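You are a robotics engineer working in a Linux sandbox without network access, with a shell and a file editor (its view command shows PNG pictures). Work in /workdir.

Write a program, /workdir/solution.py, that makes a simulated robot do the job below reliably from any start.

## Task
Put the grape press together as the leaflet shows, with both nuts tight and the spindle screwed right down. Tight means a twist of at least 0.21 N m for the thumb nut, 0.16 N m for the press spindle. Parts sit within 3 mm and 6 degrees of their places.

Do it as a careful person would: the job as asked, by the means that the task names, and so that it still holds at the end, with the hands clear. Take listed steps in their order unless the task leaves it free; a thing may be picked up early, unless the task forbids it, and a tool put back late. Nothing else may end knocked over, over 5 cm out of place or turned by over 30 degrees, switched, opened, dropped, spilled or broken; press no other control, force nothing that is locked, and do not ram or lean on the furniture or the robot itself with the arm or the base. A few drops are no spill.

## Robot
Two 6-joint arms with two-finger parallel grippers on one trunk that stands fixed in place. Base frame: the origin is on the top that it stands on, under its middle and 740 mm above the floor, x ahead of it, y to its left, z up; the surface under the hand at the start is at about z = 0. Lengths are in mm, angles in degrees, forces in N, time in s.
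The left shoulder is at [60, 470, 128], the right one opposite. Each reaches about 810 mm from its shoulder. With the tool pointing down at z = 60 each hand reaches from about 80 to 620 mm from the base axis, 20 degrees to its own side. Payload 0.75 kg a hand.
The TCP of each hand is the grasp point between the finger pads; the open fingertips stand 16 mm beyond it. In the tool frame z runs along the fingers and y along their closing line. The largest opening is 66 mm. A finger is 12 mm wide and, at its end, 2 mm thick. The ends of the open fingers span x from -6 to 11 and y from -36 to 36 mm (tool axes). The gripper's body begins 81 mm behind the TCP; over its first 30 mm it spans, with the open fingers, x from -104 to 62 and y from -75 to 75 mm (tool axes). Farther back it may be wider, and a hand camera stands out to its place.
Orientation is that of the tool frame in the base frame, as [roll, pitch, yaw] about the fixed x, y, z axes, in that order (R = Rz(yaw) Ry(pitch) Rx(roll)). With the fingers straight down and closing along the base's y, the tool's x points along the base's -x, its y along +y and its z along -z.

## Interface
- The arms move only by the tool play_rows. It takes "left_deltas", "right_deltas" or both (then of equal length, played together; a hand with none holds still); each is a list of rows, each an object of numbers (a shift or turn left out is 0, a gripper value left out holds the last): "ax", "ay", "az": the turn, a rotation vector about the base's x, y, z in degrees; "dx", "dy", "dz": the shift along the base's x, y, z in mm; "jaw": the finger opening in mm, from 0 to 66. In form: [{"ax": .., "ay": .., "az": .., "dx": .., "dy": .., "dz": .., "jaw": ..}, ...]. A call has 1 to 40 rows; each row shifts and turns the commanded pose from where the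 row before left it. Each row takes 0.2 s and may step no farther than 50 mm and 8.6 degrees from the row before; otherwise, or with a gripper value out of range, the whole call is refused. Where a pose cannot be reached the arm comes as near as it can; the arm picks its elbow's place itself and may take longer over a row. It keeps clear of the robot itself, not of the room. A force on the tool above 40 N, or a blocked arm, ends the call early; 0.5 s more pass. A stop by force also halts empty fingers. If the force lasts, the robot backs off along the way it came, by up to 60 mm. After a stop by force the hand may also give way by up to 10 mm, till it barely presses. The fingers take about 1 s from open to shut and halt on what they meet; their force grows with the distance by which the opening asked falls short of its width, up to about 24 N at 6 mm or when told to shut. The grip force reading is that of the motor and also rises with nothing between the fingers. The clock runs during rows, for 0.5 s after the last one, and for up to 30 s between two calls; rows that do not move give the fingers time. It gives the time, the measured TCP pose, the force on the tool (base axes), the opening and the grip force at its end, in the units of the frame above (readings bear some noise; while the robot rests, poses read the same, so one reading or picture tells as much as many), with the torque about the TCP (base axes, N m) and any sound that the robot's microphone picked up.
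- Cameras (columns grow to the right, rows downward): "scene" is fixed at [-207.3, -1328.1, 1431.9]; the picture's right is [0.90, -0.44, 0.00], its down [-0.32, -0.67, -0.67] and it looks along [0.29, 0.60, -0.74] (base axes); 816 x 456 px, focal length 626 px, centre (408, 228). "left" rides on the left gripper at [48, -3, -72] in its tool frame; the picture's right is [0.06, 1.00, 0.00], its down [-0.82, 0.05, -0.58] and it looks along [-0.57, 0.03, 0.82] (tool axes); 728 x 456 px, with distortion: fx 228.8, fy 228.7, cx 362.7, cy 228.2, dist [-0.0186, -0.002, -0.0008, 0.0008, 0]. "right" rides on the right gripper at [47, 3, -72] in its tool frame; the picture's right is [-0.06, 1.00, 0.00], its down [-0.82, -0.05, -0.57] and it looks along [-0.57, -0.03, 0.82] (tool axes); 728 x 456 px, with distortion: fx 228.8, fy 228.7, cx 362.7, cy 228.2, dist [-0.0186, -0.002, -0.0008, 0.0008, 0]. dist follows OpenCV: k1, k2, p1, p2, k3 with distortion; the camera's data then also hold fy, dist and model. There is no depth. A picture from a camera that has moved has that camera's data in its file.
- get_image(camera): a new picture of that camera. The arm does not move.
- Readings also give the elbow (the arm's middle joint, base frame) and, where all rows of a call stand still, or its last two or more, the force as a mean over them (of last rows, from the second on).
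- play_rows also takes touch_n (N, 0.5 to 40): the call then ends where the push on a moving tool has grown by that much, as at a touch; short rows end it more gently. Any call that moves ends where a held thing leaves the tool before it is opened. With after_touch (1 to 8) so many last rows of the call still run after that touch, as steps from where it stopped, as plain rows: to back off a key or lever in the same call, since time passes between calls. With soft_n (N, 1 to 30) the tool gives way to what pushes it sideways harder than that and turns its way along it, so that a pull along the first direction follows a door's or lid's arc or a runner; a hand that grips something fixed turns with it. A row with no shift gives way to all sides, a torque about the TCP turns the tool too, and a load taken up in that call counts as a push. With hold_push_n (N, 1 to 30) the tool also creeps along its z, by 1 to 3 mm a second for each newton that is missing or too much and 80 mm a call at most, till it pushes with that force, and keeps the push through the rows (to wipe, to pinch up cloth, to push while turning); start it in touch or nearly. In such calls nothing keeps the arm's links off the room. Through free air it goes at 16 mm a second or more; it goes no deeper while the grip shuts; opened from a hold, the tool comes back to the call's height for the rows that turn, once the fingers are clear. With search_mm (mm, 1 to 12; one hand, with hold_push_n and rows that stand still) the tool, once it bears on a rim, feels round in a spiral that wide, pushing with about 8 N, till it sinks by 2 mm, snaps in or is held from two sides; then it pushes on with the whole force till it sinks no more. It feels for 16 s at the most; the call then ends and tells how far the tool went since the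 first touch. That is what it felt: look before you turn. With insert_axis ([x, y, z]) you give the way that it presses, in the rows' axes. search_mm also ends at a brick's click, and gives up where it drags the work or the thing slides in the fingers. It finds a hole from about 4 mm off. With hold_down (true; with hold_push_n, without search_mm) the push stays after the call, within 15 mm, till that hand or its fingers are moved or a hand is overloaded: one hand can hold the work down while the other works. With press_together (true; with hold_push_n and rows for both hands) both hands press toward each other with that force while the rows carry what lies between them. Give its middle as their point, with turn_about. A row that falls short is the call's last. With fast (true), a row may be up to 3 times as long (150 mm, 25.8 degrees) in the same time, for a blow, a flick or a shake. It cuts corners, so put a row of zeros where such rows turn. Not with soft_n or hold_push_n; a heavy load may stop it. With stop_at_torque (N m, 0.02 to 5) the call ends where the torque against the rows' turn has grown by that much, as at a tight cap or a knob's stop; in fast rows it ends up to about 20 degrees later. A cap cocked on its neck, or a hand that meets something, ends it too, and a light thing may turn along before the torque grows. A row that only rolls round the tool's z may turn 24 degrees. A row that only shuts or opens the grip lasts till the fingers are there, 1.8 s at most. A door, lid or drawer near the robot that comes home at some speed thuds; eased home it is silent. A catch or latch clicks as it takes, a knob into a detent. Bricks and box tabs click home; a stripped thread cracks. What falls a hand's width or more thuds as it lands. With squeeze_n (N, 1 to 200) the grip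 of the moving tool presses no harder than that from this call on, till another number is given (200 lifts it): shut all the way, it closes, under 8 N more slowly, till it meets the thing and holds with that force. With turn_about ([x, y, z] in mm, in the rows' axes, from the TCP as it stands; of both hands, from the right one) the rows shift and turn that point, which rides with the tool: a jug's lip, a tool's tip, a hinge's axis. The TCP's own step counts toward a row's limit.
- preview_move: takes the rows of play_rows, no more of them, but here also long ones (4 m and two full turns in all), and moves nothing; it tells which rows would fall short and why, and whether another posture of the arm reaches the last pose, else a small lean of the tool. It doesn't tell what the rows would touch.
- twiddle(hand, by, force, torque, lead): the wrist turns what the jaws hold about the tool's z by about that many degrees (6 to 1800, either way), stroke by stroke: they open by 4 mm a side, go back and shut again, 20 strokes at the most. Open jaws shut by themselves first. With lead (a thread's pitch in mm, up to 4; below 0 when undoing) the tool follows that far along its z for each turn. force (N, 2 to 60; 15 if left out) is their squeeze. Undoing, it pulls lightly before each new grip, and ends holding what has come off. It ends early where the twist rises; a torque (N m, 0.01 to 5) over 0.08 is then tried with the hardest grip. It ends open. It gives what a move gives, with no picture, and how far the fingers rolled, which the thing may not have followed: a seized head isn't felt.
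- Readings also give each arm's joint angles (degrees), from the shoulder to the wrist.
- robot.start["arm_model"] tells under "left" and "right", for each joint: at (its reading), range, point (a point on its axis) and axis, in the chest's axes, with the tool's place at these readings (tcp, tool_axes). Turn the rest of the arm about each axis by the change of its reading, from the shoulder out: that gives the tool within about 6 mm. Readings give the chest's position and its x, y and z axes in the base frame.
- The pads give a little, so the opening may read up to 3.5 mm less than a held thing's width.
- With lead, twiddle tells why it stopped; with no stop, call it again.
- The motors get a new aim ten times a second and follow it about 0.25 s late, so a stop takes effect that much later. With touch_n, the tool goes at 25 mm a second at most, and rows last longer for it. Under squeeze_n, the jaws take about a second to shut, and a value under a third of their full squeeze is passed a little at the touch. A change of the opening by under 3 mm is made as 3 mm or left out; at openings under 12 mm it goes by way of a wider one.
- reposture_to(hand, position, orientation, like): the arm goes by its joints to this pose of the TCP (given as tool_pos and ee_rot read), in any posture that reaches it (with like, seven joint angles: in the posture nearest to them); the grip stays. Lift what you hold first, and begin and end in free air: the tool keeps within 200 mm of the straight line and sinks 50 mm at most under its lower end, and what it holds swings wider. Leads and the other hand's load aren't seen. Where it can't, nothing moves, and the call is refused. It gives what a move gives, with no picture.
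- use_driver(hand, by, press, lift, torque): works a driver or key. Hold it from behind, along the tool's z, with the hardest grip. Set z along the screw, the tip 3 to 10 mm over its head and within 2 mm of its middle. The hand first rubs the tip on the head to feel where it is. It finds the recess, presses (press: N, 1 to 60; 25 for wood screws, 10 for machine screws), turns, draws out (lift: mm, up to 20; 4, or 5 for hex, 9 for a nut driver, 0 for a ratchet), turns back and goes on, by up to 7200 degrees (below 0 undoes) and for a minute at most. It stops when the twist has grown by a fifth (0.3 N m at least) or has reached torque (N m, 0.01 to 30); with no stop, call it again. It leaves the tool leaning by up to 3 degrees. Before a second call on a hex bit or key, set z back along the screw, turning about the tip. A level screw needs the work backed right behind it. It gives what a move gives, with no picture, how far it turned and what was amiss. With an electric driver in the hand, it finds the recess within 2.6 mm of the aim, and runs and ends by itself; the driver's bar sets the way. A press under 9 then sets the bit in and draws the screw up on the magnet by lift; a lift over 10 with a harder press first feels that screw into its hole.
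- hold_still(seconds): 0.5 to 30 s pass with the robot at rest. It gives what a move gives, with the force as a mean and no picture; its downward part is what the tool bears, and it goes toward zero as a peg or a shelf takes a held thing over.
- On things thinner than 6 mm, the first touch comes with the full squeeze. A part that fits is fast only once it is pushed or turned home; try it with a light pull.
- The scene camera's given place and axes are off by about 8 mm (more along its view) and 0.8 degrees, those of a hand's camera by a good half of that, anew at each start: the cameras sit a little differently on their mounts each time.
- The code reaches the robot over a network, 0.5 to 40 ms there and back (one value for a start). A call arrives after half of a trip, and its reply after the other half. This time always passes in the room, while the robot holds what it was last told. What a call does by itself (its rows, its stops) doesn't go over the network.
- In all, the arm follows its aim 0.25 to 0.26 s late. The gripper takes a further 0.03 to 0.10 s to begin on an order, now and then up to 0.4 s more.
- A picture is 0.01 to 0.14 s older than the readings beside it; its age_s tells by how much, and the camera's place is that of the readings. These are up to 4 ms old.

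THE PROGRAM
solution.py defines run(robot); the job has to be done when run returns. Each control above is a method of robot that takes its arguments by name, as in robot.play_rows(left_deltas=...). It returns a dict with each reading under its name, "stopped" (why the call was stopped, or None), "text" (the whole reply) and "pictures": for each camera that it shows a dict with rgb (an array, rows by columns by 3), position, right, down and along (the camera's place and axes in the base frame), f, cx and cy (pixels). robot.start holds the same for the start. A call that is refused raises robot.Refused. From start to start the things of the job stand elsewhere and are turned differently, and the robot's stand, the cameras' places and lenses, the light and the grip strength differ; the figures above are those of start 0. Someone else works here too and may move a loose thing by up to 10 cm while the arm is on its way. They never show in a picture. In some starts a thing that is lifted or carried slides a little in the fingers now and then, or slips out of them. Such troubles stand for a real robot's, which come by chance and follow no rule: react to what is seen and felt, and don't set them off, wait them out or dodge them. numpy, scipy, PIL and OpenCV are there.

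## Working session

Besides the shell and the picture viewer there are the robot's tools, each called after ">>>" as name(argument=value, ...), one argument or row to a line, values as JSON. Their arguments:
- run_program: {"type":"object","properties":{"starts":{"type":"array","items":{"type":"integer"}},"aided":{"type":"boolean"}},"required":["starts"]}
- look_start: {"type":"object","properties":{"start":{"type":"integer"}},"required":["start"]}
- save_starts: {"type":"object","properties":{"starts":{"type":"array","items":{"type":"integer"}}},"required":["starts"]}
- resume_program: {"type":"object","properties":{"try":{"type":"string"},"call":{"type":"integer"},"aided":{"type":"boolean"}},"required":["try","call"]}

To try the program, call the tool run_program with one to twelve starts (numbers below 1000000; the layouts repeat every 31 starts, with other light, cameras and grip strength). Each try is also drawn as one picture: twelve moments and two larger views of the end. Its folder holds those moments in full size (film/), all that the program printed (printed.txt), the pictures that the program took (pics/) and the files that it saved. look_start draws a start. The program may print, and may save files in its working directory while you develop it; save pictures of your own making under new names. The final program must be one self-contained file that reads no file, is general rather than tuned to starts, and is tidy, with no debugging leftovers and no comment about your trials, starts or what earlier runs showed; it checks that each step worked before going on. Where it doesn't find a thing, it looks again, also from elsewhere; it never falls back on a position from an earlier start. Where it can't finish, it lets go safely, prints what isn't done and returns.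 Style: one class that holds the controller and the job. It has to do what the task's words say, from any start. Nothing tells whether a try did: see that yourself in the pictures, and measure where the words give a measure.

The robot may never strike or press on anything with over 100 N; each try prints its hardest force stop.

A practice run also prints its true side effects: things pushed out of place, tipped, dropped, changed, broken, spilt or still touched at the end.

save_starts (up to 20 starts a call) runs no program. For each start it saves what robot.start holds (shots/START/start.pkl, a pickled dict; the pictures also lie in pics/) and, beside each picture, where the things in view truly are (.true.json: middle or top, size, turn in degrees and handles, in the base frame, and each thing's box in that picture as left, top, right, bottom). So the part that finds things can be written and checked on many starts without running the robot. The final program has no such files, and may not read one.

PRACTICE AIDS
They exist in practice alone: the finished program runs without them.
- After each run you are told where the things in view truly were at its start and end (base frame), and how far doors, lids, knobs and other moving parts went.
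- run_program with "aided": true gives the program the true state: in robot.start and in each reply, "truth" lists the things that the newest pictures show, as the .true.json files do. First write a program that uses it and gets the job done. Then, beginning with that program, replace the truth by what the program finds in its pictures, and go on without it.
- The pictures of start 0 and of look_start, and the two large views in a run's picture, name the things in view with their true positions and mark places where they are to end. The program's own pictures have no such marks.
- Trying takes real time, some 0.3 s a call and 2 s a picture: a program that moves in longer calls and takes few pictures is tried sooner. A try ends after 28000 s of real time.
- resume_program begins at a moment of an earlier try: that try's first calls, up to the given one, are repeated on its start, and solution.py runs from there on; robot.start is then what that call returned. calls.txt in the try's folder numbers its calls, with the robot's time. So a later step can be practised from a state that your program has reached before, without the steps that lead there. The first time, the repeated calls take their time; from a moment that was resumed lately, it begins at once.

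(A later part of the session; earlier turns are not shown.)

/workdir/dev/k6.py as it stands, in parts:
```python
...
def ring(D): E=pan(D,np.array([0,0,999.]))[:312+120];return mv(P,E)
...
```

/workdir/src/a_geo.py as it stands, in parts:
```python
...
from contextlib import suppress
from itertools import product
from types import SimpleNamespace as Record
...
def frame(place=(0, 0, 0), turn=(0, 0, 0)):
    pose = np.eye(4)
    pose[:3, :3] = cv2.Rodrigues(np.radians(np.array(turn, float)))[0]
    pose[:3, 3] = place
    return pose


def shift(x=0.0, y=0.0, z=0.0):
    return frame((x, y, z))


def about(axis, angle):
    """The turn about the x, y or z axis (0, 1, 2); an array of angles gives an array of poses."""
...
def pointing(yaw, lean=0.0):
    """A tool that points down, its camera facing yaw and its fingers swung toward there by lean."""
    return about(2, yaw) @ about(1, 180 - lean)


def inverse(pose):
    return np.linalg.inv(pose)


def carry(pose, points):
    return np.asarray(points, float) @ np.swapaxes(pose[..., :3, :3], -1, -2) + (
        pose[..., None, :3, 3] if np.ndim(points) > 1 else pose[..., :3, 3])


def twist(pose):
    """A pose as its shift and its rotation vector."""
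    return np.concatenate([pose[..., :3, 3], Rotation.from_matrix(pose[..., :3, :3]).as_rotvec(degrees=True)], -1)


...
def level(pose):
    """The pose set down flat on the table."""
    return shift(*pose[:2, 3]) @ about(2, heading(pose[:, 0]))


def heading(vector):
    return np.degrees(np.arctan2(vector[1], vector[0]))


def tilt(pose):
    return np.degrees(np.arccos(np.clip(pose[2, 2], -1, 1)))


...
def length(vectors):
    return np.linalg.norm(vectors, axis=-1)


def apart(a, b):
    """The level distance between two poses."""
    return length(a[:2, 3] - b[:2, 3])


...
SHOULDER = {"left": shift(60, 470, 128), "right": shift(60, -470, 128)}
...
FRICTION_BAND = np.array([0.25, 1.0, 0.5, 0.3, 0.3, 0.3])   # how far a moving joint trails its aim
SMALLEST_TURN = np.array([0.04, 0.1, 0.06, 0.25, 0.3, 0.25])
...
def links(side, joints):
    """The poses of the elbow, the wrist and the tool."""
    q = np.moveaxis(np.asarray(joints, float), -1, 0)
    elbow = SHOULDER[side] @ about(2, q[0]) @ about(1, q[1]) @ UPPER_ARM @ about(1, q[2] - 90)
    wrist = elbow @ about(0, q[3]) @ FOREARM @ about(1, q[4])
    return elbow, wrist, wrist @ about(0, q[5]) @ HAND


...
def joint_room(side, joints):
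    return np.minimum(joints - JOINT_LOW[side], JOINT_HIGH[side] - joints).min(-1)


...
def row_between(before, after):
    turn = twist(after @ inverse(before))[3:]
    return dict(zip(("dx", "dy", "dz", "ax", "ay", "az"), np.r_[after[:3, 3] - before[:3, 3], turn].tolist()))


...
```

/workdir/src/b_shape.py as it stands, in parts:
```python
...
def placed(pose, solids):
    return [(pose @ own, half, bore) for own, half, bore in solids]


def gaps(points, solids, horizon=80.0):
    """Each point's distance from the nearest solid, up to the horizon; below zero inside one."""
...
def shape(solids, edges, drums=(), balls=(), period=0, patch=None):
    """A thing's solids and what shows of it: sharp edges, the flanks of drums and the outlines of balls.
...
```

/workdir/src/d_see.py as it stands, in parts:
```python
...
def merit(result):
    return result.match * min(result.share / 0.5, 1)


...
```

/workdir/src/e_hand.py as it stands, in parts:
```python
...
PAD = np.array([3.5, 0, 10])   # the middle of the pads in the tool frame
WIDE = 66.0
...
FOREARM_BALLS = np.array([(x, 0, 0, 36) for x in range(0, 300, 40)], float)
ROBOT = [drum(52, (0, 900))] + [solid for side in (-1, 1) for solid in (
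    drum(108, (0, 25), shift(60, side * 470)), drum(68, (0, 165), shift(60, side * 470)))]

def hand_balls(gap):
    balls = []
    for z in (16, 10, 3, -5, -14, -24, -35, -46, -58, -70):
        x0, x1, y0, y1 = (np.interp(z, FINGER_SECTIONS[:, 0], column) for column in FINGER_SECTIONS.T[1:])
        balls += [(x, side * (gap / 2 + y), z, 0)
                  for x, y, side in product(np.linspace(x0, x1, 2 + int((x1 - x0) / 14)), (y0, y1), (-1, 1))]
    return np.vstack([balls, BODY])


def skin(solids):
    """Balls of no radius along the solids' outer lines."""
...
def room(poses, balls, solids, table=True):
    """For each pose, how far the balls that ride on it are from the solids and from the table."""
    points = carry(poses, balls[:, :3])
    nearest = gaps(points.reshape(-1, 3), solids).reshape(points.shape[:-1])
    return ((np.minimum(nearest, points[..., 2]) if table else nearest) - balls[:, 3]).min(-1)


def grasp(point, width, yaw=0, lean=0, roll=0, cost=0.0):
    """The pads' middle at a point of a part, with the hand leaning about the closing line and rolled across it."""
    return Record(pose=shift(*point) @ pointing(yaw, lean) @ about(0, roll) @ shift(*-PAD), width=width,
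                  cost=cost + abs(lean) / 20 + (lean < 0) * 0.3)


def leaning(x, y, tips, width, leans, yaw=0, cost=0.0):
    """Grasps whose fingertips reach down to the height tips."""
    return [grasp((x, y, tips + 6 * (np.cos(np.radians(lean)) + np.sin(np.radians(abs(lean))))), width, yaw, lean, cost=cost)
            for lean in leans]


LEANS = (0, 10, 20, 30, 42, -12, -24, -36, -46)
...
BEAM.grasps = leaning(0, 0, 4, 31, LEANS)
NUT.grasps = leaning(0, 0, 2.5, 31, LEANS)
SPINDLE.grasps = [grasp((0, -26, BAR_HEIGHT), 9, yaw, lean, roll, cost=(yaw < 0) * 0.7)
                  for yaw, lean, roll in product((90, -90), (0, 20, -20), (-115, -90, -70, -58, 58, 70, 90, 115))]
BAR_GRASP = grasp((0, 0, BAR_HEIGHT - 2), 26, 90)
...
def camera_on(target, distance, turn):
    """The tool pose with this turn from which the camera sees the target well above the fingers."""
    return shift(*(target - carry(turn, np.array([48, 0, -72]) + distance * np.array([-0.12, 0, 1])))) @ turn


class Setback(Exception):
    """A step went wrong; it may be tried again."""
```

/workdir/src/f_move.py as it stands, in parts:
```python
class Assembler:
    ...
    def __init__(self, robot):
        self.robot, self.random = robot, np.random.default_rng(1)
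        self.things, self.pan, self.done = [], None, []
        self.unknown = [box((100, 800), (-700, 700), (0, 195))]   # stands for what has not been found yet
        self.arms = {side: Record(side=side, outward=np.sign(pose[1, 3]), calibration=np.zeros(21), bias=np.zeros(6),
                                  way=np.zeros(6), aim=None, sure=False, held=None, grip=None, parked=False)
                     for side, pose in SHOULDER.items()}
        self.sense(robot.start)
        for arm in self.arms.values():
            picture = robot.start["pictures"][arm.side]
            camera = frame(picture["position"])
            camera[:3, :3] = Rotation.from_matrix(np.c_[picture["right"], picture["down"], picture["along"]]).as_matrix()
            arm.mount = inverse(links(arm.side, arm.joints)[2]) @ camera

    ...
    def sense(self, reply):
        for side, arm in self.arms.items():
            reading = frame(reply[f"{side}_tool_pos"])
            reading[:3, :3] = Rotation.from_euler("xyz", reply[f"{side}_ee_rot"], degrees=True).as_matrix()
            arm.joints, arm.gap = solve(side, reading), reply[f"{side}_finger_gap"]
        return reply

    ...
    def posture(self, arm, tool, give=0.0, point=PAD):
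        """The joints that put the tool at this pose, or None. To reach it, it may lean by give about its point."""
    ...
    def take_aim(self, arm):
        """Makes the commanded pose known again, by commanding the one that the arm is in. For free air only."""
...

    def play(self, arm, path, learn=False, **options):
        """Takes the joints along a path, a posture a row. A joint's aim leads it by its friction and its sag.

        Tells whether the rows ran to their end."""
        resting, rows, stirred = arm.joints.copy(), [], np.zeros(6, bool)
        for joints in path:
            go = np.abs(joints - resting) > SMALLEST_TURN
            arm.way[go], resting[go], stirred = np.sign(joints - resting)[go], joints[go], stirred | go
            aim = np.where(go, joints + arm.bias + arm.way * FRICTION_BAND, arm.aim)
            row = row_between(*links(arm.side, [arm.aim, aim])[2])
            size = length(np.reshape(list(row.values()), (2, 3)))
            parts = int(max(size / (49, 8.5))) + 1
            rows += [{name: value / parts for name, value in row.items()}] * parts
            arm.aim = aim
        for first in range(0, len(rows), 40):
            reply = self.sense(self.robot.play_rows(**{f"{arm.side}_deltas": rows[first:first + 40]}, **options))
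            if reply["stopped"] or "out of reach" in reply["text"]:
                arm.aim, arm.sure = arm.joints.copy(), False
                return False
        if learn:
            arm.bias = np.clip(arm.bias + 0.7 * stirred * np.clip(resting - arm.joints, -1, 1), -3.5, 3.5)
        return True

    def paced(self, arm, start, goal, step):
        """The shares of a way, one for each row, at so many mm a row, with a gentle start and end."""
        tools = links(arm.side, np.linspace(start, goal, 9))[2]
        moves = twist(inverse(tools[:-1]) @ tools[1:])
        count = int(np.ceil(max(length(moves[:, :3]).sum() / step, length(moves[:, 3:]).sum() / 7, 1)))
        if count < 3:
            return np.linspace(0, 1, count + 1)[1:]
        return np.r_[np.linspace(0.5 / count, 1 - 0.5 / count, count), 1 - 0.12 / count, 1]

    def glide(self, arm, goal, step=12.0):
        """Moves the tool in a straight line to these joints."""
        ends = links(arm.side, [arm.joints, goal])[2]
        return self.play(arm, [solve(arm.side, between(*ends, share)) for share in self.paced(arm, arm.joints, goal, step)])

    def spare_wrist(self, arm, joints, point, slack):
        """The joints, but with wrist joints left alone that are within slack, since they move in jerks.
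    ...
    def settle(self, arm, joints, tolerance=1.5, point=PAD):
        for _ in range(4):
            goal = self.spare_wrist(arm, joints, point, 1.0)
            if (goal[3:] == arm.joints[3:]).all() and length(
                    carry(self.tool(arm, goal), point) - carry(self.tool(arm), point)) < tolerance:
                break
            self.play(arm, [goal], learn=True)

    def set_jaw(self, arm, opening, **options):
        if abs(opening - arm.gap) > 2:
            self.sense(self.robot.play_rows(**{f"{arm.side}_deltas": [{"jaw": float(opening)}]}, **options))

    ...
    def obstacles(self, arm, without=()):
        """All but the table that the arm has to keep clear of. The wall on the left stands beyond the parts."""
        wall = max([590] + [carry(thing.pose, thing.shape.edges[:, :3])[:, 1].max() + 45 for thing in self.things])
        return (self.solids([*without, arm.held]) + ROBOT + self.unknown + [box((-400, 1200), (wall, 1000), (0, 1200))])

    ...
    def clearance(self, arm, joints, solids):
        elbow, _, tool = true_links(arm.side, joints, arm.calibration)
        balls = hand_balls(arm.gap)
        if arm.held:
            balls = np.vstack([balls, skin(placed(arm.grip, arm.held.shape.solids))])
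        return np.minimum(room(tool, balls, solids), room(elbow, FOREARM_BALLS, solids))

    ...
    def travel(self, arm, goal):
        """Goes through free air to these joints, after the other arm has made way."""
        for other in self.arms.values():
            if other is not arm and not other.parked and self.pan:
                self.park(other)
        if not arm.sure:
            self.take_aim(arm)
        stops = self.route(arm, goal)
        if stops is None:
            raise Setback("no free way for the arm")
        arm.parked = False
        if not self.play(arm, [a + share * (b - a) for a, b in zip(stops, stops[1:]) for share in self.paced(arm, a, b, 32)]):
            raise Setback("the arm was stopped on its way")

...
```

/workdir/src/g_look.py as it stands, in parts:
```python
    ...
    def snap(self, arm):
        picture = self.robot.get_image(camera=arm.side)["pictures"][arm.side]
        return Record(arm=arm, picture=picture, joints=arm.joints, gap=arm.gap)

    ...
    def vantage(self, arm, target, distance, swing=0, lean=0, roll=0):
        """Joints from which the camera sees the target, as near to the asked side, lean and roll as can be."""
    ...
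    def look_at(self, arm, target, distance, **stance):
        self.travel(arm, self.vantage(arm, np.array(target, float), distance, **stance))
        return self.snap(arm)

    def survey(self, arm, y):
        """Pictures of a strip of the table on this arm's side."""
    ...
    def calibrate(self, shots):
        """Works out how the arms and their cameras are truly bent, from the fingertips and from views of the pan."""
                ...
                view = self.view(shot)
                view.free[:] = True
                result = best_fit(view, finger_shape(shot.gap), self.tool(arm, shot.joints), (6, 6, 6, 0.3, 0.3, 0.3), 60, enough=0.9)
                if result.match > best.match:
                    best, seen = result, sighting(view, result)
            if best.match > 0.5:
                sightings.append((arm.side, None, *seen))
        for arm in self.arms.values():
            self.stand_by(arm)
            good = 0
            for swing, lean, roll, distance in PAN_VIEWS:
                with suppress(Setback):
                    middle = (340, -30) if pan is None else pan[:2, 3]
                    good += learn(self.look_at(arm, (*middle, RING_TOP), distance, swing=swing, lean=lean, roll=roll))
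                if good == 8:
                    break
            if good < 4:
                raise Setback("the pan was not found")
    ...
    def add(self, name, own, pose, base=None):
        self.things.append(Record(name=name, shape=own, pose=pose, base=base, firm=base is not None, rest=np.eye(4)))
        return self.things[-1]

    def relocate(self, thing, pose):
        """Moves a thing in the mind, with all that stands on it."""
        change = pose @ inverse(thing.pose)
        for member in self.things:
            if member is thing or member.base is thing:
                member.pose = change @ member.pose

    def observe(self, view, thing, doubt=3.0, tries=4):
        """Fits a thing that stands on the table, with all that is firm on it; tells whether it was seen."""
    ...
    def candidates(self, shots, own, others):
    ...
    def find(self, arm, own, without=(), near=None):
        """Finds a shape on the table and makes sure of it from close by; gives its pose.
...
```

```bash
cd /workdir/src; python - <<'E'
s=open('f_move.py').read()
a=s.index('    def play(');b=s.index('    def paced(')
s=s[:a]+'''    def send(self, arm, aims, **options):
        """Commands the joints to these aims, one a row; tells whether the rows ran to their end."""
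        rows = []
        for aim in aims:
            row = row_between(*links(arm.side, [arm.aim, aim])[2])
            parts = int(max(length(np.reshape(list(row.values()), (2, 3))) / (49, 8.5))) + 1
            rows += [{name: value / parts for name, value in row.items()}] * parts
            arm.aim = aim
        for first in range(0, len(rows), 40):
            reply = self.sense(self.robot.play_rows(**{f"{arm.side}_deltas": rows[first:first + 40]}, **options))
            if reply["stopped"] or "out of reach" in reply["text"]:
                arm.aim, arm.sure = arm.joints.copy(), False
                return False
        return True

    def play(self, arm, path, learn=False, **options):
        """Takes the joints along a path. Each joint's aim leads it by its friction and by its sag."""
        resting, aims, stirred = arm.joints.copy(), [arm.aim], np.zeros(6, bool)
        for joints in path:
            go = np.abs(joints - resting) > SMALLEST_TURN
            aims.append(np.where(go, joints + arm.bias + np.sign(joints - resting) * FRICTION_BAND, aims[-1]))
            resting[go], stirred = joints[go], stirred | go
        ran = self.send(arm, aims[1:], **options)
        if ran and learn:
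            arm.bias = np.clip(arm.bias + 0.7 * stirred * np.clip(resting - arm.joints, -1, 1), -3.5, 3.5)
        return ran

    def relax(self, arm):
        """Stops pressing on what the hand touches."""
        self.send(arm, [arm.joints + arm.bias])

'''+s[b:]
s=s.replace("way=np.zeros(6), ","").replace(" and not other.parked and self.pan:"," and not other.parked:")
s=s.replace("self.unknown = [box((100, 800), (-700, 700), (0, 195))]   # stands for what has not been found yet","self.unknown = [box((100, 800), (-700, 700), (0, 195)), box((640, 900), (-450, 450), (0, 270))]   # yet to be seen")
open('f_move.py','w').write(s)
s=open('g_look.py').read()
s=s.replace("            self.stand_by(arm)\n","")
open('g_look.py','w').write(s)
s=open('e_hand.py').read()
s=s.replace("def hand_balls(gap):","@cache\ndef hand_balls(gap):").replace("width=width,\n","width=width, lean=lean,\n")
s=s.replace("(-115, -90, -70, -58, 58, 70, 90, 115)","(-115, -90, -66, -52, 52, 66, 90, 115)").replace("NUT.grasps = leaning(0, 0, 2.5, 31, LEANS)","NUT.grasps = leaning(0, 0, 2.5, 31, LEANS) + leaning(0, 0, 2.5, 31, (3, 6), cost=3)")
s=s.replace('''class Setback''','''def target(base, seat, depth, steepest=90):
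    """A place for a part: its seat on a base (None: the table), how deep it enters and how far the hand may lean."""
    return Record(base=base, seat=seat, depth=depth, steepest=steepest)


def seat_of(place):
    return place.seat if place.base is None else place.base.pose @ place.seat


# Views of the pan for the calibration: swing, lean and roll of the hand, and the camera's distance.
PAN_VIEWS = ((0, 15, 0, 330), (-40, 25, 60, 330), (0, 15, 120, 310), (0, 35, 0, 360), (40, 25, -60, 330), (0, 15, -120, 310),
             (0, 0, -20, 290), (60, 25, 0, 340), (-60, 25, 20, 340), (0, 10, 75, 300), (0, 10, -75, 300), (0, 25, 0, 420))


class Setback''')
open('e_hand.py','w').write(s)
E
sed -i 's/^from itertools import product/from functools import cache\nfrom itertools import product/' a_geo.py; sed -i 's/balls = hand_balls(arm.gap)/balls = hand_balls(round(arm.gap))/' f_move.py
cat > h_handle.py <<'E'

    # ------------------------------------------------------------ planning a grasp

    def headroom(self, thing, pose, depth):
        """How far a thing has to be over this pose to be well clear of all around it."""
        rises = np.arange(depth + 18, depth + 130, 8.0)
        free = room(np.array([shift(z=rise) @ pose for rise in rises]), skin(thing.shape.solids), self.solids([thing])) > 14
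        return rises[free.argmax()] if free.any() else rises[-1]

    def effort(self, arm, tool, width, depth, rise, solids):
        """How awkward it is to have the tool here, to draw it back and to lift it; infinite if it cannot be done."""
        poses = [tool, shift(z=depth + 8) @ tool, tool @ shift(z=-30), shift(z=rise) @ tool]
        postures = []
        for pose, give in zip(poses, (0, 0, 4, (rise - depth) / 7)):
            postures.append(self.posture(arm, pose, give))
            if postures[-1] is None:
                return np.inf
        balls, postures = hand_balls(width + 8), np.array(postures)
        poses = np.array(poses + [tool @ shift(z=-15), shift(z=rise / 2) @ tool])
        space = min(room(poses, balls, solids, table=False).min(), room(tool, balls[balls[:, 2] < -20], []),
                    room(links(arm.side, postures)[0], FOREARM_BALLS, solids).min() - 8)
        if space < 1.5 or room(tool, balls, []) < 0:
            return np.inf
        strain = max(0, 14 - joint_room(arm.side, postures[:2]).min()) / 6 + abs(postures[0, 3]) / 60 + abs(postures[0, 5]) / 200
        return strain + max(0, 10 - space) / 2.5

    def efforts(self, thing, pose, depth=0.0, steepest=90, arms=None):
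        """For each arm and grasp that can have the thing at this pose: the least effort and the thing's turn for it."""
        table, rise = {}, self.headroom(thing, pose, depth)
        for arm in arms or self.arms.values():
            solids = self.obstacles(arm, [thing])
            solids = [solid for solid in solids if gaps(pose[None, :3, 3], [solid], 400)[0] < 400]
            for number, hold in enumerate(thing.shape.grasps if apart(pose, SHOULDER[arm.side]) < 860 else ()):
                if abs(hold.lean) <= steepest:
                    turns = np.arange(0, 360, thing.shape.period or 15)
                    costs = [self.effort(arm, pose @ about(2, turn) @ hold.pose, hold.width, depth, rise, solids) for turn in turns]
                    if min(costs) < np.inf:
                        table[arm.side, number] = min(costs) + hold.cost / 2, turns[np.argmin(costs)]
        return table

    def pair(self, thing, picks, places, place):
        """The easiest way to take the thing to a place with one grasp, or None."""
        key = min(picks.keys() & places.keys(), key=lambda key: picks[key][0] + places[key][0], default=None)
        if key is None:
            return None
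        hold, (first, turn), (second, final) = thing.shape.grasps[key[1]], picks[key], places[key]
        return Record(arm=self.arms[key[0]], thing=thing, hold=about(2, turn) @ hold.pose, width=hold.width, cost=first + second,
                      place=target(place.base, place.seat @ about(2, final - turn), place.depth), placing=second)

    def picks(self, thing):
        return self.efforts(thing, thing.pose, 0 if thing.base is None else 22)

    def places(self, thing, place):
        return self.efforts(thing, seat_of(place), place.depth, place.steepest)

    def stopover(self, thing, picks, places, place):
        """A plan that sets the thing down on the table where a second grasp can take it on to its place."""
        rest = SPINDLE_REST if thing.shape is SPINDLE else np.eye(4)
        yaws = np.arange(0, 360 if thing.shape is SPINDLE else thing.shape.period or 1, 45)
        sides = {side for side, _ in picks} | {side for side, _ in places}
        spots = [(x, y) for x, y in product(range(170, 520, 30), range(-450, 451, 30))
                 if all(280 < length(np.subtract((x, y), SHOULDER[side][:2, 3])) < 680 for side in sides if len(sides) > 1)]
        poses = np.array([shift(x, y) @ about(2, yaw) @ rest for (x, y), yaw in product(spots, yaws)])
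        space = room(poses, skin(thing.shape.solids)[::3], self.solids([thing]) + ROBOT, table=False)
        reach = np.max([np.abs(length(poses[:, :2, 3] - SHOULDER[side][:2, 3]) - 420) for side in sides], axis=0)
        order = np.argsort(reach / 6 - np.minimum(space, 60) + self.random.uniform(0, 15, len(poses)))
        plans = []
        for pose in poses[order[space[order] > 22][:40]]:
            there = self.efforts(thing, pose, arms=[self.arms[side] for side in sides])
            first, second = self.pair(thing, picks, there, target(None, pose, 0)), self.pair(thing, there, places, place)
            if first and second:
                first.cost += second.cost
                plans.append(first)
            if len(plans) == 4:
                break
        return min(plans, key=lambda plan: plan.cost, default=None)

    # ------------------------------------------------------------ taking hold and letting go

    def inspect(self, arm, thing, tool):
        """Looks at a thing from just behind where the tool is or will be; tells whether the thing is there."""
        spot, turn, solids = carry(tool, PAD), shift(*-tool[:3, 3]) @ tool, self.obstacles(arm)
        for distance in np.arange(140, 260, 20) + 0.25 * np.ptp(thing.shape.edges[:, :3], axis=0).max():
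            joints = self.posture(arm, camera_on(spot, distance, turn), 14)
            if joints is not None and self.clearance(arm, joints, solids) > 14:
                break
        else:
            joints = self.vantage(arm, spot, 220)
        self.travel(arm, joints)
        view = self.view(self.snap(arm))
        if thing.base is None:
            return self.observe(view, thing, 8, 10)
        if not self.observe(view, thing.base, 3 if thing.base is self.pan else 8, 8) and thing.base is not self.pan:
            return False
        result = best_fit(view, thing.shape, thing.pose, (1, 1, 3, 2, 2, 2), 8, self.solids([thing]))
        if result.match > 0.45:
            thing.pose = result.pose
        return result.match > 0.45

    def backed_off(self, arm, tool, thing):
        """The joints with the tool drawn back along itself till the fingers are clear of the thing."""
        poses = np.array([tool @ shift(z=-back) for back in range(20, 70, 6)])
        free = room(poses, hand_balls(round(arm.gap)), placed(thing.pose, thing.shape.solids), table=False) > 11
        for pose in poses[free.argmax() if free.any() else -1::-1]:
            if (joints := self.posture(arm, pose, 10)) is not None:
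                return joints
        raise Setback("the hand cannot draw back")

    def reach_for(self, arm, thing, hold, width):
        """Puts the open fingers round the thing."""
        tool, solids = thing.pose @ hold, self.obstacles(arm, [thing])
        opening = next((width + more for more in (18, 14, 11) if room(tool, hand_balls(width + more), solids, table=False) > 4
                        and room(tool, hand_balls(width + more), []) > 0.5), width + 8)
        goal = self.posture(arm, tool, 3)
        if goal is None:
            raise Setback(f"the {thing.name} is out of reach")
        self.set_jaw(arm, opening)
        before = self.backed_off(arm, tool, thing)
        self.travel(arm, before)
        self.settle(arm, before, 2.0)
        self.glide(arm, goal, 8)
        self.settle(arm, goal, 1.3)
        if length(carry(self.tool(arm), PAD) - carry(tool, PAD)) > 4.5:
            self.glide(arm, before)
            raise Setback(f"the fingers did not get round the {thing.name}")
        return before

    def holds(self, arm):
        return arm.width - 5.5 < arm.gap < arm.width + 4

    def pick(self, plan):
        arm, thing, expected = plan.arm, plan.thing, plan.thing.pose
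        if not self.inspect(arm, thing, thing.pose @ plan.hold):
            self.search(arm, thing)
            raise Setback(f"the {thing.name} was not where it had been")
        if apart(thing.pose, expected) > 20:
            raise Setback(f"the {thing.name} has moved")
        before = self.reach_for(arm, thing, plan.hold, plan.width)
        off = twist(shift(*-PAD) @ inverse(self.tool(arm)) @ thing.pose @ plan.hold @ shift(*PAD))
        arm.width = plan.width
        self.relax(arm)
        self.set_jaw(arm, 0)
        if not self.holds(arm):
            self.set_jaw(arm, min(plan.width + 10, WIDE))
            self.glide(arm, before)
            raise Setback(f"the grip on the {thing.name} failed")
        rise = self.headroom(thing, thing.pose, 0 if thing.base is None else 22)
        off *= (1, 0, 1, thing.shape is SPINDLE, 1, 0)
        arm.grip = arm.first_grip = shift(*PAD) @ frame(off[:3], off[3:]) @ shift(*-PAD) @ inverse(plan.hold)
        arm.held, thing.base = thing, None
        start = self.tool(arm) @ arm.grip
        if not self.glide(arm, self.carrying(arm, start, rise, rise / 4), 9):
            raise Setback(f"the {thing.name} did not come free")

    def release(self, arm):
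        thing = arm.held
        thing.pose = self.tool(arm) @ arm.grip
        self.relax(arm)
        self.set_jaw(arm, arm.width + 8)
        arm.held = None
        self.glide(arm, self.backed_off(arm, self.tool(arm), thing), 8)

    # ------------------------------------------------------------ putting a part in its place

    def carrying(self, arm, pose, height, give=3.0):
        """The joints that have the held thing so high over this pose."""
        joints = self.posture(arm, shift(z=height) @ pose @ inverse(arm.grip), give, arm.grip[:3, 3])
        if joints is None:
            raise Setback(f"the place for the {arm.held.name} is out of reach")
        return joints

    def sight(self, arm, base):
        """Sees in one picture how the held thing sits in the fingers and where its base is."""
        if not self.holds(arm):
            raise Setback(f"the {arm.held.name} slipped out of the fingers")
        view, tool, thing = self.view(self.snap(arm)), self.tool(arm), arm.held
        spread = np.array((2, 0.8, 1.5, 5 if thing.shape is SPINDLE else 1.5, 3, 1.5))
        pivot = inverse(arm.first_grip) @ shift(*PAD)
        result = best_fit(view, thing.shape, tool @ arm.first_grip, spread, 4, pivot=pivot)
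        if result.match < 0.62:
            slid = best_fit(view, thing.shape, tool @ arm.grip, spread * (3, 1, 4, 2, 3, 1), 25, pivot=pivot)
            if slid.match > result.match + 0.1:
                result, arm.first_grip = slid, inverse(tool) @ slid.pose
        if result.match > 0.35:
            arm.grip = inverse(tool) @ result.pose
        thing.pose = tool @ arm.grip
        if base is not None and not self.observe(view, base) and not self.observe(view, base, 10, 20):
            return False
        return True

    def dip_per_mm(self, arm):
        return np.degrees(1 / apart(self.tool(arm) @ arm.grip, SHOULDER[arm.side]))

    def line_up(self, arm, joints):
        """Gets the held thing a few mm over where these joints have it, so that the shoulder alone can dip it there.

        Gives the joints at the end of that dip."""
        tip = arm.grip[:3, 3]
        for attempt in range(12):
            goal = self.spare_wrist(arm, joints, tip, 1.0 if attempt < 3 else 2.5)
            dipped, hover = arm.joints.copy(), goal.copy()
            dipped[1], height = goal[1], (goal[1] - arm.joints[1]) / self.dip_per_mm(arm)
            miss = apart(self.tool(arm, dipped) @ arm.grip, self.tool(arm, goal) @ arm.grip)
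            if (goal[3:] == arm.joints[3:]).all() and miss < 0.45 + 0.04 * attempt and 1 < height < 14:
                break
            hover[1] = arm.joints[1] if 3 < height < 12 else goal[1] - 7 * self.dip_per_mm(arm)
            self.play(arm, [hover], learn=True)
        return goal

    def dip(self, arm, angle):
        goal = arm.joints.copy()
        goal[1] = angle
        return self.play(arm, np.linspace(arm.joints, goal, 5)[1:])

    def height_over(self, arm, place):
        return (self.tool(arm) @ arm.grip)[2, 3] - seat_of(place)[2, 3]

    def enter(self, arm, place):
        """Lines the held thing up over its seat by sight and dips it, again and again, until it goes in."""
        for attempt in range(14):
            stray = self.random.normal(size=2) * np.clip(0.3 * (attempt - 1), 0, 1.5)
            for _ in range(3):
                before = self.tool(arm)
                self.sight(arm, place.base)
                goal = self.line_up(arm, self.carrying(arm, shift(*stray) @ seat_of(place), place.depth))
                change = twist(inverse(before @ arm.grip) @ self.tool(arm) @ arm.grip)
                if length(change[:2]) < 4 and length(change[3:]) < 2:
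                    break
            for push in (7, 12):
                self.dip(arm, goal[1] + push * self.dip_per_mm(arm))
                if self.height_over(arm, place) < place.depth - 4.5:
                    return
            self.dip(arm, goal[1] - 7 * self.dip_per_mm(arm))
        raise Setback(f"the {arm.held.name} does not go in")

    def press_home(self, arm, place):
        for push in (3, 9):
            start = self.tool(arm) @ arm.grip
            goal = self.carrying(arm, shift(*start[:2, 3] - seat_of(place)[:2, 3]) @ seat_of(place), -push, 6)
            self.glide(arm, self.spare_wrist(arm, goal, arm.grip[:3, 3], 1.2), 5)
            if self.height_over(arm, place) < 1.5:
                break

    def hover(self, arm, place):
        """Carries the held thing to just over its place."""
        rise = self.headroom(arm.held, seat_of(place), place.depth)
        give = (rise - place.depth) / 5 + 3
        self.travel(arm, self.carrying(arm, seat_of(place), rise, give))
        if not self.sight(arm, place.base):
            self.search(arm, place.base)
            raise Setback(f"the {place.base.name} was not where it had been")
        if rise > place.depth + 30:
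            self.settle(arm, self.carrying(arm, seat_of(place), rise, give), 2.0, arm.grip[:3, 3])
        self.glide(arm, self.carrying(arm, seat_of(place), place.depth + 9, 5), 9)

    def put(self, arm, place):
        thing = arm.held
        self.hover(arm, place)
        if place.depth:
            self.enter(arm, place)
        self.press_home(arm, place)
        self.release(arm)
        thing.base, thing.firm, thing.pose = place.base, False, seat_of(place)
        if place.base is None:
            thing.rest = inverse(level(place.seat @ inverse(thing.rest))) @ place.seat
E
cat > i_job.py <<'E'

    # ------------------------------------------------------------ the job

    def search(self, arm, thing):
        raise Setback("lost " + thing.name)

    def take_stock(self):
        """Clears the hands from the middle, calibrates the arms and finds all the parts."""
        for arm in self.arms.values():
            self.take_aim(arm)
            self.play(arm, np.linspace(arm.joints, arm.joints + (0, -7, 0, 0, 4, 0), 4)[1:])
        for arm in self.arms.values():
            arm.shots = self.survey(arm, 330)
        shots = [shot for arm in self.arms.values() for shot in arm.shots]
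        self.calibrate(shots)
        leaflets = self.candidates(shots[2::4] + shots[3::4], LEAFLET, self.solids())
        self.unknown[0] = box((100, 800), (-700, 700), (0, 100))
        if leaflets and leaflets[0].match > 0.75:
            self.add("leaflet", LEAFLET, leaflets[0].pose)
            del self.unknown[1]
        for side, name, own in STOCK[::1]:
            pose = self.find(self.arms[side], own)
            if pose is None:
                pose = self.find(self.arms["left" if side == "right" else "right"], own)
            if pose is None:
                raise Setback(f"the {name} was not found")
            if own is FULL_RACK:
                rack = self.add(name, RACK, pose)
                for slot in SLOTS:
                    self.add("stave", STAVE, pose @ slot, rack)
            elif own is LYING_SPINDLE:
                self.add(name, SPINDLE, pose @ SPINDLE_REST).rest = SPINDLE_REST
            else:
                self.add(name, own, pose)
        del self.unknown[0]

    def named(self, name):
        return [thing for thing in self.things if thing.name == name]

    def best_spot_for_pan(self):
        """Where to draw the pan so that upright hands reach its studs and its middle."""
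        def margin(spots, reach):
            offsets = spots[:, None] - np.array([pose[:2, 3] for pose in SHOULDER.values()])
            inward = np.degrees(np.arctan2(np.abs(offsets[..., 1]), offsets[..., 0]))
            return np.minimum(reach - length(offsets), length(offsets) * np.sin(np.radians(74 - inward)))

        pan = level(self.pan.pose)
        spots = np.array(list(product(range(150, 440, 5), range(-150, 151, 5))) + [pan[:2, 3]], float)
        margins = [margin(spots, 498).max(1), 625 - np.hypot(spots[:, 0] - 60, np.abs(spots[:, 1]) + 470)]
        margins += [margin(spots + side * POST_RADIUS * pan[:2, 0], 515).max(1) for side in (-1, 1)]
        balls, solids = skin(PAN.solids)[::2], self.solids([self.pan]) + ROBOT
        needed = min(room(pan, balls, solids, table=False) - 1, 10)
        for spot in spots[np.argsort(length(spots - pan[:2, 3]) / 40 - np.minimum(np.min(margins, axis=0), 12))]:
            way = (shift(*share * (spot - pan[:2, 3])) @ pan for share in np.linspace(1, 0, 10))
            if all(room(pose, balls, solids, table=False) > needed for pose in way):
                return spot

    def draw_pan(self, spot):
        """Draws the pan toward the spot with the shut fingertips inside its ring."""
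        pan, way = level(self.pan.pose), spot - self.pan.pose[:2, 3]
        ahead = way / length(way)
        start, slide = shift(*pan[:2, 3] + 42 * ahead, RING_TOP - 7), way + 10 * ahead

        def effort(option):
            arm, turn = option
            tool = start @ turn @ shift(*-PAD)
            return (self.effort(arm, tool, -8, 0, 40, self.obstacles(arm)) + tilt(about(0, 180) @ turn) / 15
                    + self.effort(arm, shift(*slide + 25 * ahead) @ tool, -8, 0, 40, self.obstacles(arm, [self.pan])))

        arm, turn = min(product(self.arms.values(), [pointing(yaw, lean) for yaw in range(0, 360, 15) for lean in (0, 12, 24)]),
                        key=effort)
        if effort((arm, turn)) == np.inf:
            raise Setback("no hand can draw the pan")
        tool = start @ turn @ shift(*-PAD)
        self.set_jaw(arm, 0)
        self.travel(arm, self.posture(arm, shift(z=40) @ tool, 6))
        self.glide(arm, self.posture(arm, tool))
        self.settle(arm, self.posture(arm, tool), 2.0)
        lead = 0.0
        for _ in range(3):
            goal = self.posture(arm, shift(*slide + lead * ahead) @ tool, 6)
            if goal is None or not self.glide(arm, goal, 7):
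                break
            left = (carry(shift(*slide) @ tool, PAD) - carry(self.tool(arm), PAD))[:2] @ ahead
            lead = min(lead + left, 30)
            if left < 3:
                break
        self.relax(arm)
        drawn = (carry(self.tool(arm), PAD) - start[:3, 3])[:2]
        self.relocate(self.pan, shift(*drawn - 10 * ahead) @ pan)
        for offset in ((*drawn - 12 * ahead, 4), (*drawn - 12 * ahead, 40)):
            self.glide(arm, self.posture(arm, shift(*offset) @ tool, 12))
        self.glide(arm, self.posture(arm, shift(*drawn - 12 * ahead, 130) @ tool, 30), 20)
        self.set_jaw(arm, WIDE)
        view = self.view(self.look_at(arm, carry(self.pan.pose, (0, 0, RING_TOP)), 300))
        guesses = [shift(*guess[:2, 3] - pan[:2, 3]) @ pan @ about(2, turn)
                   for guess in likely_places(view, PAN, 1) for turn in (0, -8, 8, -15, 15)]
        result = max((best_fit(view, PAN, guess, (10, 10, 3, 1, 1, 8), 4) for guess in guesses + [self.pan.pose]), key=merit)
        if merit(result) < 0.55:
            raise Setback("the pan was not seen again")
        self.relocate(self.pan, result.pose)

    def set_up_pan(self):
        for _ in range(4):
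            spot = self.best_spot_for_pan()
            if length(spot - self.pan.pose[:2, 3]) < 8:
                break
            self.draw_pan(spot)

    def bring(self, thing, place):
        for _ in range(3):
            picks, places = self.picks(thing), self.places(thing, place)
            plan = self.pair(thing, picks, places, place) or self.stopover(thing, picks, places, place)
            if plan is None:
                raise Setback(f"no grasp takes the {thing.name} to its place")
            self.pick(plan)
            if plan.place.base is not None:
                return plan
            self.put(plan.arm, plan.place)

    def fit_part(self, name, height, depth):
        thing = self.named(name)[0]
        plan = self.bring(thing, target(self.pan, shift(z=height), depth))
        self.put(plan.arm, plan.place)
        self.inspect(plan.arm, thing, self.tool(plan.arm))

    def next_stave(self):
        """The plan for the stave that had best go in next: the hard pockets first, with an eye to all the others."""
        staves = [stave for stave in self.named("stave") if stave.base is not self.pan]
        pockets = [target(self.pan, about(2, 30 * k) @ shift(POCKET_RADIUS, 0, FLOOR) @ about(2, 90), 20) for k in range(12)]
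        pockets = [pocket for pocket in pockets if all(stave.base is not self.pan or apart(stave.pose, seat_of(pocket)) > 15
                                                       for stave in self.named("stave"))]
        picks, places = [self.picks(stave) for stave in staves], [self.places(staves[0], pocket) for pocket in pockets]
        plans = [[self.pair(stave, own, there, pocket) for there, pocket in zip(places, pockets)] for stave, own in zip(staves, picks)]
        costs = [[plan.cost if plan else 40 for plan in row] for row in plans]
        chosen = [plans[row][column] for row, column in zip(*linear_sum_assignment(costs)) if plans[row][column]]
        if not chosen:
            return self.stopover(staves[0], picks[0], places[0], pockets[0])
        return max(chosen, key=lambda plan: 2 * plan.placing - plan.cost + 3 * (not plan.arm.parked)
                   + 6 * (abs(plan.place.seat[1, 3]) < 1))

    def fit_stave(self):
        plan = self.next_stave()
        self.pick(plan)
        self.put(plan.arm, plan.place)
        self.inspect(plan.arm, plan.thing, self.tool(plan.arm))
E
cat >> e_hand.py <<'E'


STOCK = (("right", "rack", FULL_RACK), ("right", "pressing plate", PLATE), ("right", "drain board", DRAIN),
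         ("right", "block", BLOCK), ("right", "spindle", LYING_SPINDLE), ("left", "rack", FULL_RACK), ("left", "hoop", HOOP),
         ("left", "beam", BEAM), ("left", "thumb nut", NUT), ("left", "thumb nut", NUT))
E
cat > x_dev.py <<'E'


# ======== development harness
import pickle, time, traceback, sys, base64, zlib, io, os
np.set_printoptions(linewidth=200, suppress=True, precision=1)
LOG = open('log.txt', 'w')
def say(*a): print(*a, file=LOG, flush=True)
class Rec:
    def __init__(s, r, n=0): s.r = r; s.start = r.start; s.Refused = r.Refused; s.n = n; s.last = r.start; s.truth = {}
    def __getattr__(s, n):
        def f(**k):
            s.n += 1
            try: o = getattr(s.r, n)(**k)
            except s.r.Refused as e: say(s.n, n, 'REFUSED', e); raise
            if n != 'get_image':
                s.last = o
                notes = [l for l in o['text'].split('\n') if not l.startswith(('left_', 'right_', 'time', 'chest', 'truth'))]
                if o.get('stopped') or n != 'play_rows' or any(w in o['text'] for w in ('reach', 'sound', 'hear')): say(s.n, n, o.get('stopped'), '|', ' '.join(notes)[:400])
            else: s.truth = o.get('truth')
            return o
        return f
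SHAPES = {k: v for k, v in globals().items() if isinstance(v, Record) and hasattr(v, 'solids')}
class Pk(pickle.Pickler):
    def persistent_id(s, o): return next((k for k, v in SHAPES.items() if v is o), None)
class Up(pickle.Unpickler):
    def persistent_load(s, k): return SHAPES[k]
_best_fit = best_fit; FITS = []; CUR = Record(n=0)
def best_fit(view, own, guess, spread, tries, others=(), **k):
    r = _best_fit(view, own, guess, spread, tries, others, **k)
    name = next((k for k, v in SHAPES.items() if v is own), 'group')
    if r.pose is not None:
        FITS.append((view.n, own.edges[::1] if name == 'group' else None, name, view.pose, r.pose, r.match, guess))
        if CUR.n: say('    fit', view.n, name, f'{r.match:.2f}/{r.share:.2f}', 'd', twist(inverse(guess) @ r.pose), 'at', r.pose[:3, 3])
    elif CUR.n: say('    fit', view.n, name, 'none')
    return r
class Dev(Assembler):
    def snap(s, arm):
        shot = super().snap(arm); shot.n = s.robot.n; p = shot.picture
        cv2.imwrite(f'v{shot.n}.png', p['rgb'][..., ::-1]); META[shot.n] = dict(pic={k: v for k, v in p.items() if k != 'rgb'}, side=arm.side, joints=shot.joints, gap=shot.gap, truth=s.robot.truth, grip=arm.grip if arm.held else None)
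        return shot
    def view(s, shot):
        v = super().view(shot); v.n = shot.n
        if shot.n in META: META[shot.n].update(camera=v.pose, tool=s.tool(shot.arm, shot.joints))
        return v
    def mark(s, tag):
        for a in s.arms.values(): a.shots = []
        b = io.BytesIO(); Pk(b).dump({k: v for k, v in vars(s).items() if k != 'robot'}); open(f'state{s.robot.n}.pkl', 'wb').write(b.getvalue())
        say(f'== {tag} call {s.robot.n} t={s.robot.last["time"]:.0f} cpu={time.process_time():.0f}')
    def pick(s, p):
        say(s.robot.n, 'pick', p.thing.name, p.arm.side, 'at', p.thing.pose[:3, 3], 'w', p.width, 'tilt', round(180 - tilt(p.thing.pose @ p.hold)), 'cost', round(p.cost, 1), 'to', seat_of(p.place)[:3, 3])
        super().pick(p); say(s.robot.n, '  gap', p.arm.gap)
    def line_up(s, arm, j):
        n = s.robot.n; g = super().line_up(arm, j); d = arm.joints.copy(); d[1] = g[1]
        say(s.robot.n, '  line_up', s.robot.n - n, 'calls; miss', (s.tool(arm, d) @ arm.grip - s.tool(arm, g) @ arm.grip)[:3, 3], 'ang', twist(s.tool(arm) @ inverse(s.tool(arm, j)))[3:], 'bias', arm.bias); return g
    def height_over(s, arm, p):
        h = super().height_over(arm, p); say(s.robot.n, f'  height {h:.1f} of {p.depth} off', (s.tool(arm) @ arm.grip - seat_of(p))[:2, 3], 'F', s.robot.last[arm.side + '_force'], 'gap', arm.gap); return h
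META = {}
def run(robot):
    d = Dev(Rec(robot, RESUME))
    try:
        if STATE:
            vars(d).update(Up(io.BytesIO(zlib.decompress(base64.b64decode(STATE)))).load()); d.sense(robot.start); CUR.n = 1
        script(d)
    except Exception as e:
        say(traceback.format_exc()); print('FAILED', d.robot.n, repr(e))
    finally:
        pickle.dump((META, FITS), open('meta.pkl', 'wb')); d.mark('end')
E
cat > build.sh <<'E'
#!/bin/bash
# build.sh script.py [run_dir call]  -> development solution.py
cd /workdir/src
cat [a-i]_*.py x_dev.py > ../solution.py
if [ -n "$2" ]; then python -c "
import zlib,base64;print('RESUME=$3;STATE=',repr(base64.b64encode(zlib.compress(open('/workdir/runs/$2/state$3.pkl','rb').read())).decode()))" >> ../solution.py; else echo "RESUME=0;STATE=None" >> ../solution.py; fi
cat $1 >> ../solution.py; python -m py_compile ../solution.py
E
chmod +x build.sh; cat > s1.py <<'E'
def script(d):
    d.take_stock(); CUR.n=1
    for t in d.things: say(t.name, t.pose[:3,3], round(heading(t.pose[:,0])))
    for a in d.arms.values(): say(a.side, a.calibration)
    d.mark('stock')
    say('spot', d.best_spot_for_pan()); d.set_up_pan(); say('pan', d.pan.pose[:3,3], heading(d.pan.pose[:,0])); d.mark('pan')
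    d.fit_part('drain board', FLOOR, 20); d.mark('drain')
    for k in range(2): d.fit_stave(); d.mark('stave')
E
./build.sh s1.py
```

```text
(no output)
```

>>> run_program(
  starts=[0],
  aided=true,
)

```text
start 0: the program ran to its end; ended at 413 s after 226 calls; force stops 8, the hardest at 46 N; side effects: none; picture: runs/012_start0/film.png
truly, at the start (base frame, mm): grape press pan middle [370.0, -117.0, 94.0], turned -95.0 degrees; drain board middle [478.0, -384.0, 17.0], turned 18.0 degrees; oak stave middle [191.0, 150.0, 51.0], turned -55.0 degrees; oak stave middle [218.0, 112.0, 51.0], turned -55.0 degrees; oak stave middle [244.0, 75.0, 51.0], turned -55.0 degrees; oak stave middle [235.0, 181.0, 51.0], turned -55.0 degrees; oak stave middle [262.0, 143.0, 51.0], turned -55.0 degrees; oak stave middle [288.0, 106.0, 51.0], turned -55.0 degrees; oak stave middle [293.0, -326.0, 51.0], turned -78.0 degrees; oak stave middle [303.0, -370.0, 51.0], turned -78.0 degrees; oak stave middle [313.0, -415.0, 51.0], turned -78.0 degrees; oak stave middle [346.0, -314.0, 51.0], turned -78.0 degrees; oak stave middle [356.0, -359.0, 51.0], turned -78.0 degrees; oak stave middle [366.0, -404.0, 51.0], turned -78.0 degrees; basket hoop middle [458.0, 128.0, 9.0], turned -90.0 degrees; pressing plate middle [428.0, -632.0, 43.0], turned 34.0 degrees
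truly, at the end (base frame, mm): grape press pan middle [308.0, -101.0, 94.0], turned -99.0 degrees; drain board middle [320.0, -103.0, 41.0], turned 60.0 degrees; oak stave middle [191.0, 150.0, 51.0], turned -55.0 degrees; oak stave middle [218.0, 112.0, 51.0], turned -55.0 degrees; oak stave middle [244.0, 75.0, 51.0], turned -55.0 degrees; oak stave middle [235.0, 181.0, 51.0], turned -55.0 degrees; oak stave middle [262.0, 143.0, 51.0], turned -55.0 degrees; oak stave middle [288.0, 106.0, 51.0], turned -55.0 degrees; oak stave middle [294.0, -326.0, 51.0], turned -77.0 degrees; oak stave middle [304.0, -371.0, 51.0], turned -77.0 degrees; oak stave middle [347.0, -314.0, 51.0], turned -77.0 degrees; oak stave middle [357.0, -359.0, 51.0], turned -77.0 degrees; oak stave middle [388.0, -114.0, 69.0], turned -99.0 degrees; basket hoop middle [458.0, 128.0, 9.0], turned -90.0 degrees; pressing plate middle [428.0, -632.0, 43.0], turned 34.0 degrees; press crossbar middle [519.0, 301.0, 14.0], turned 165.0 degrees
```

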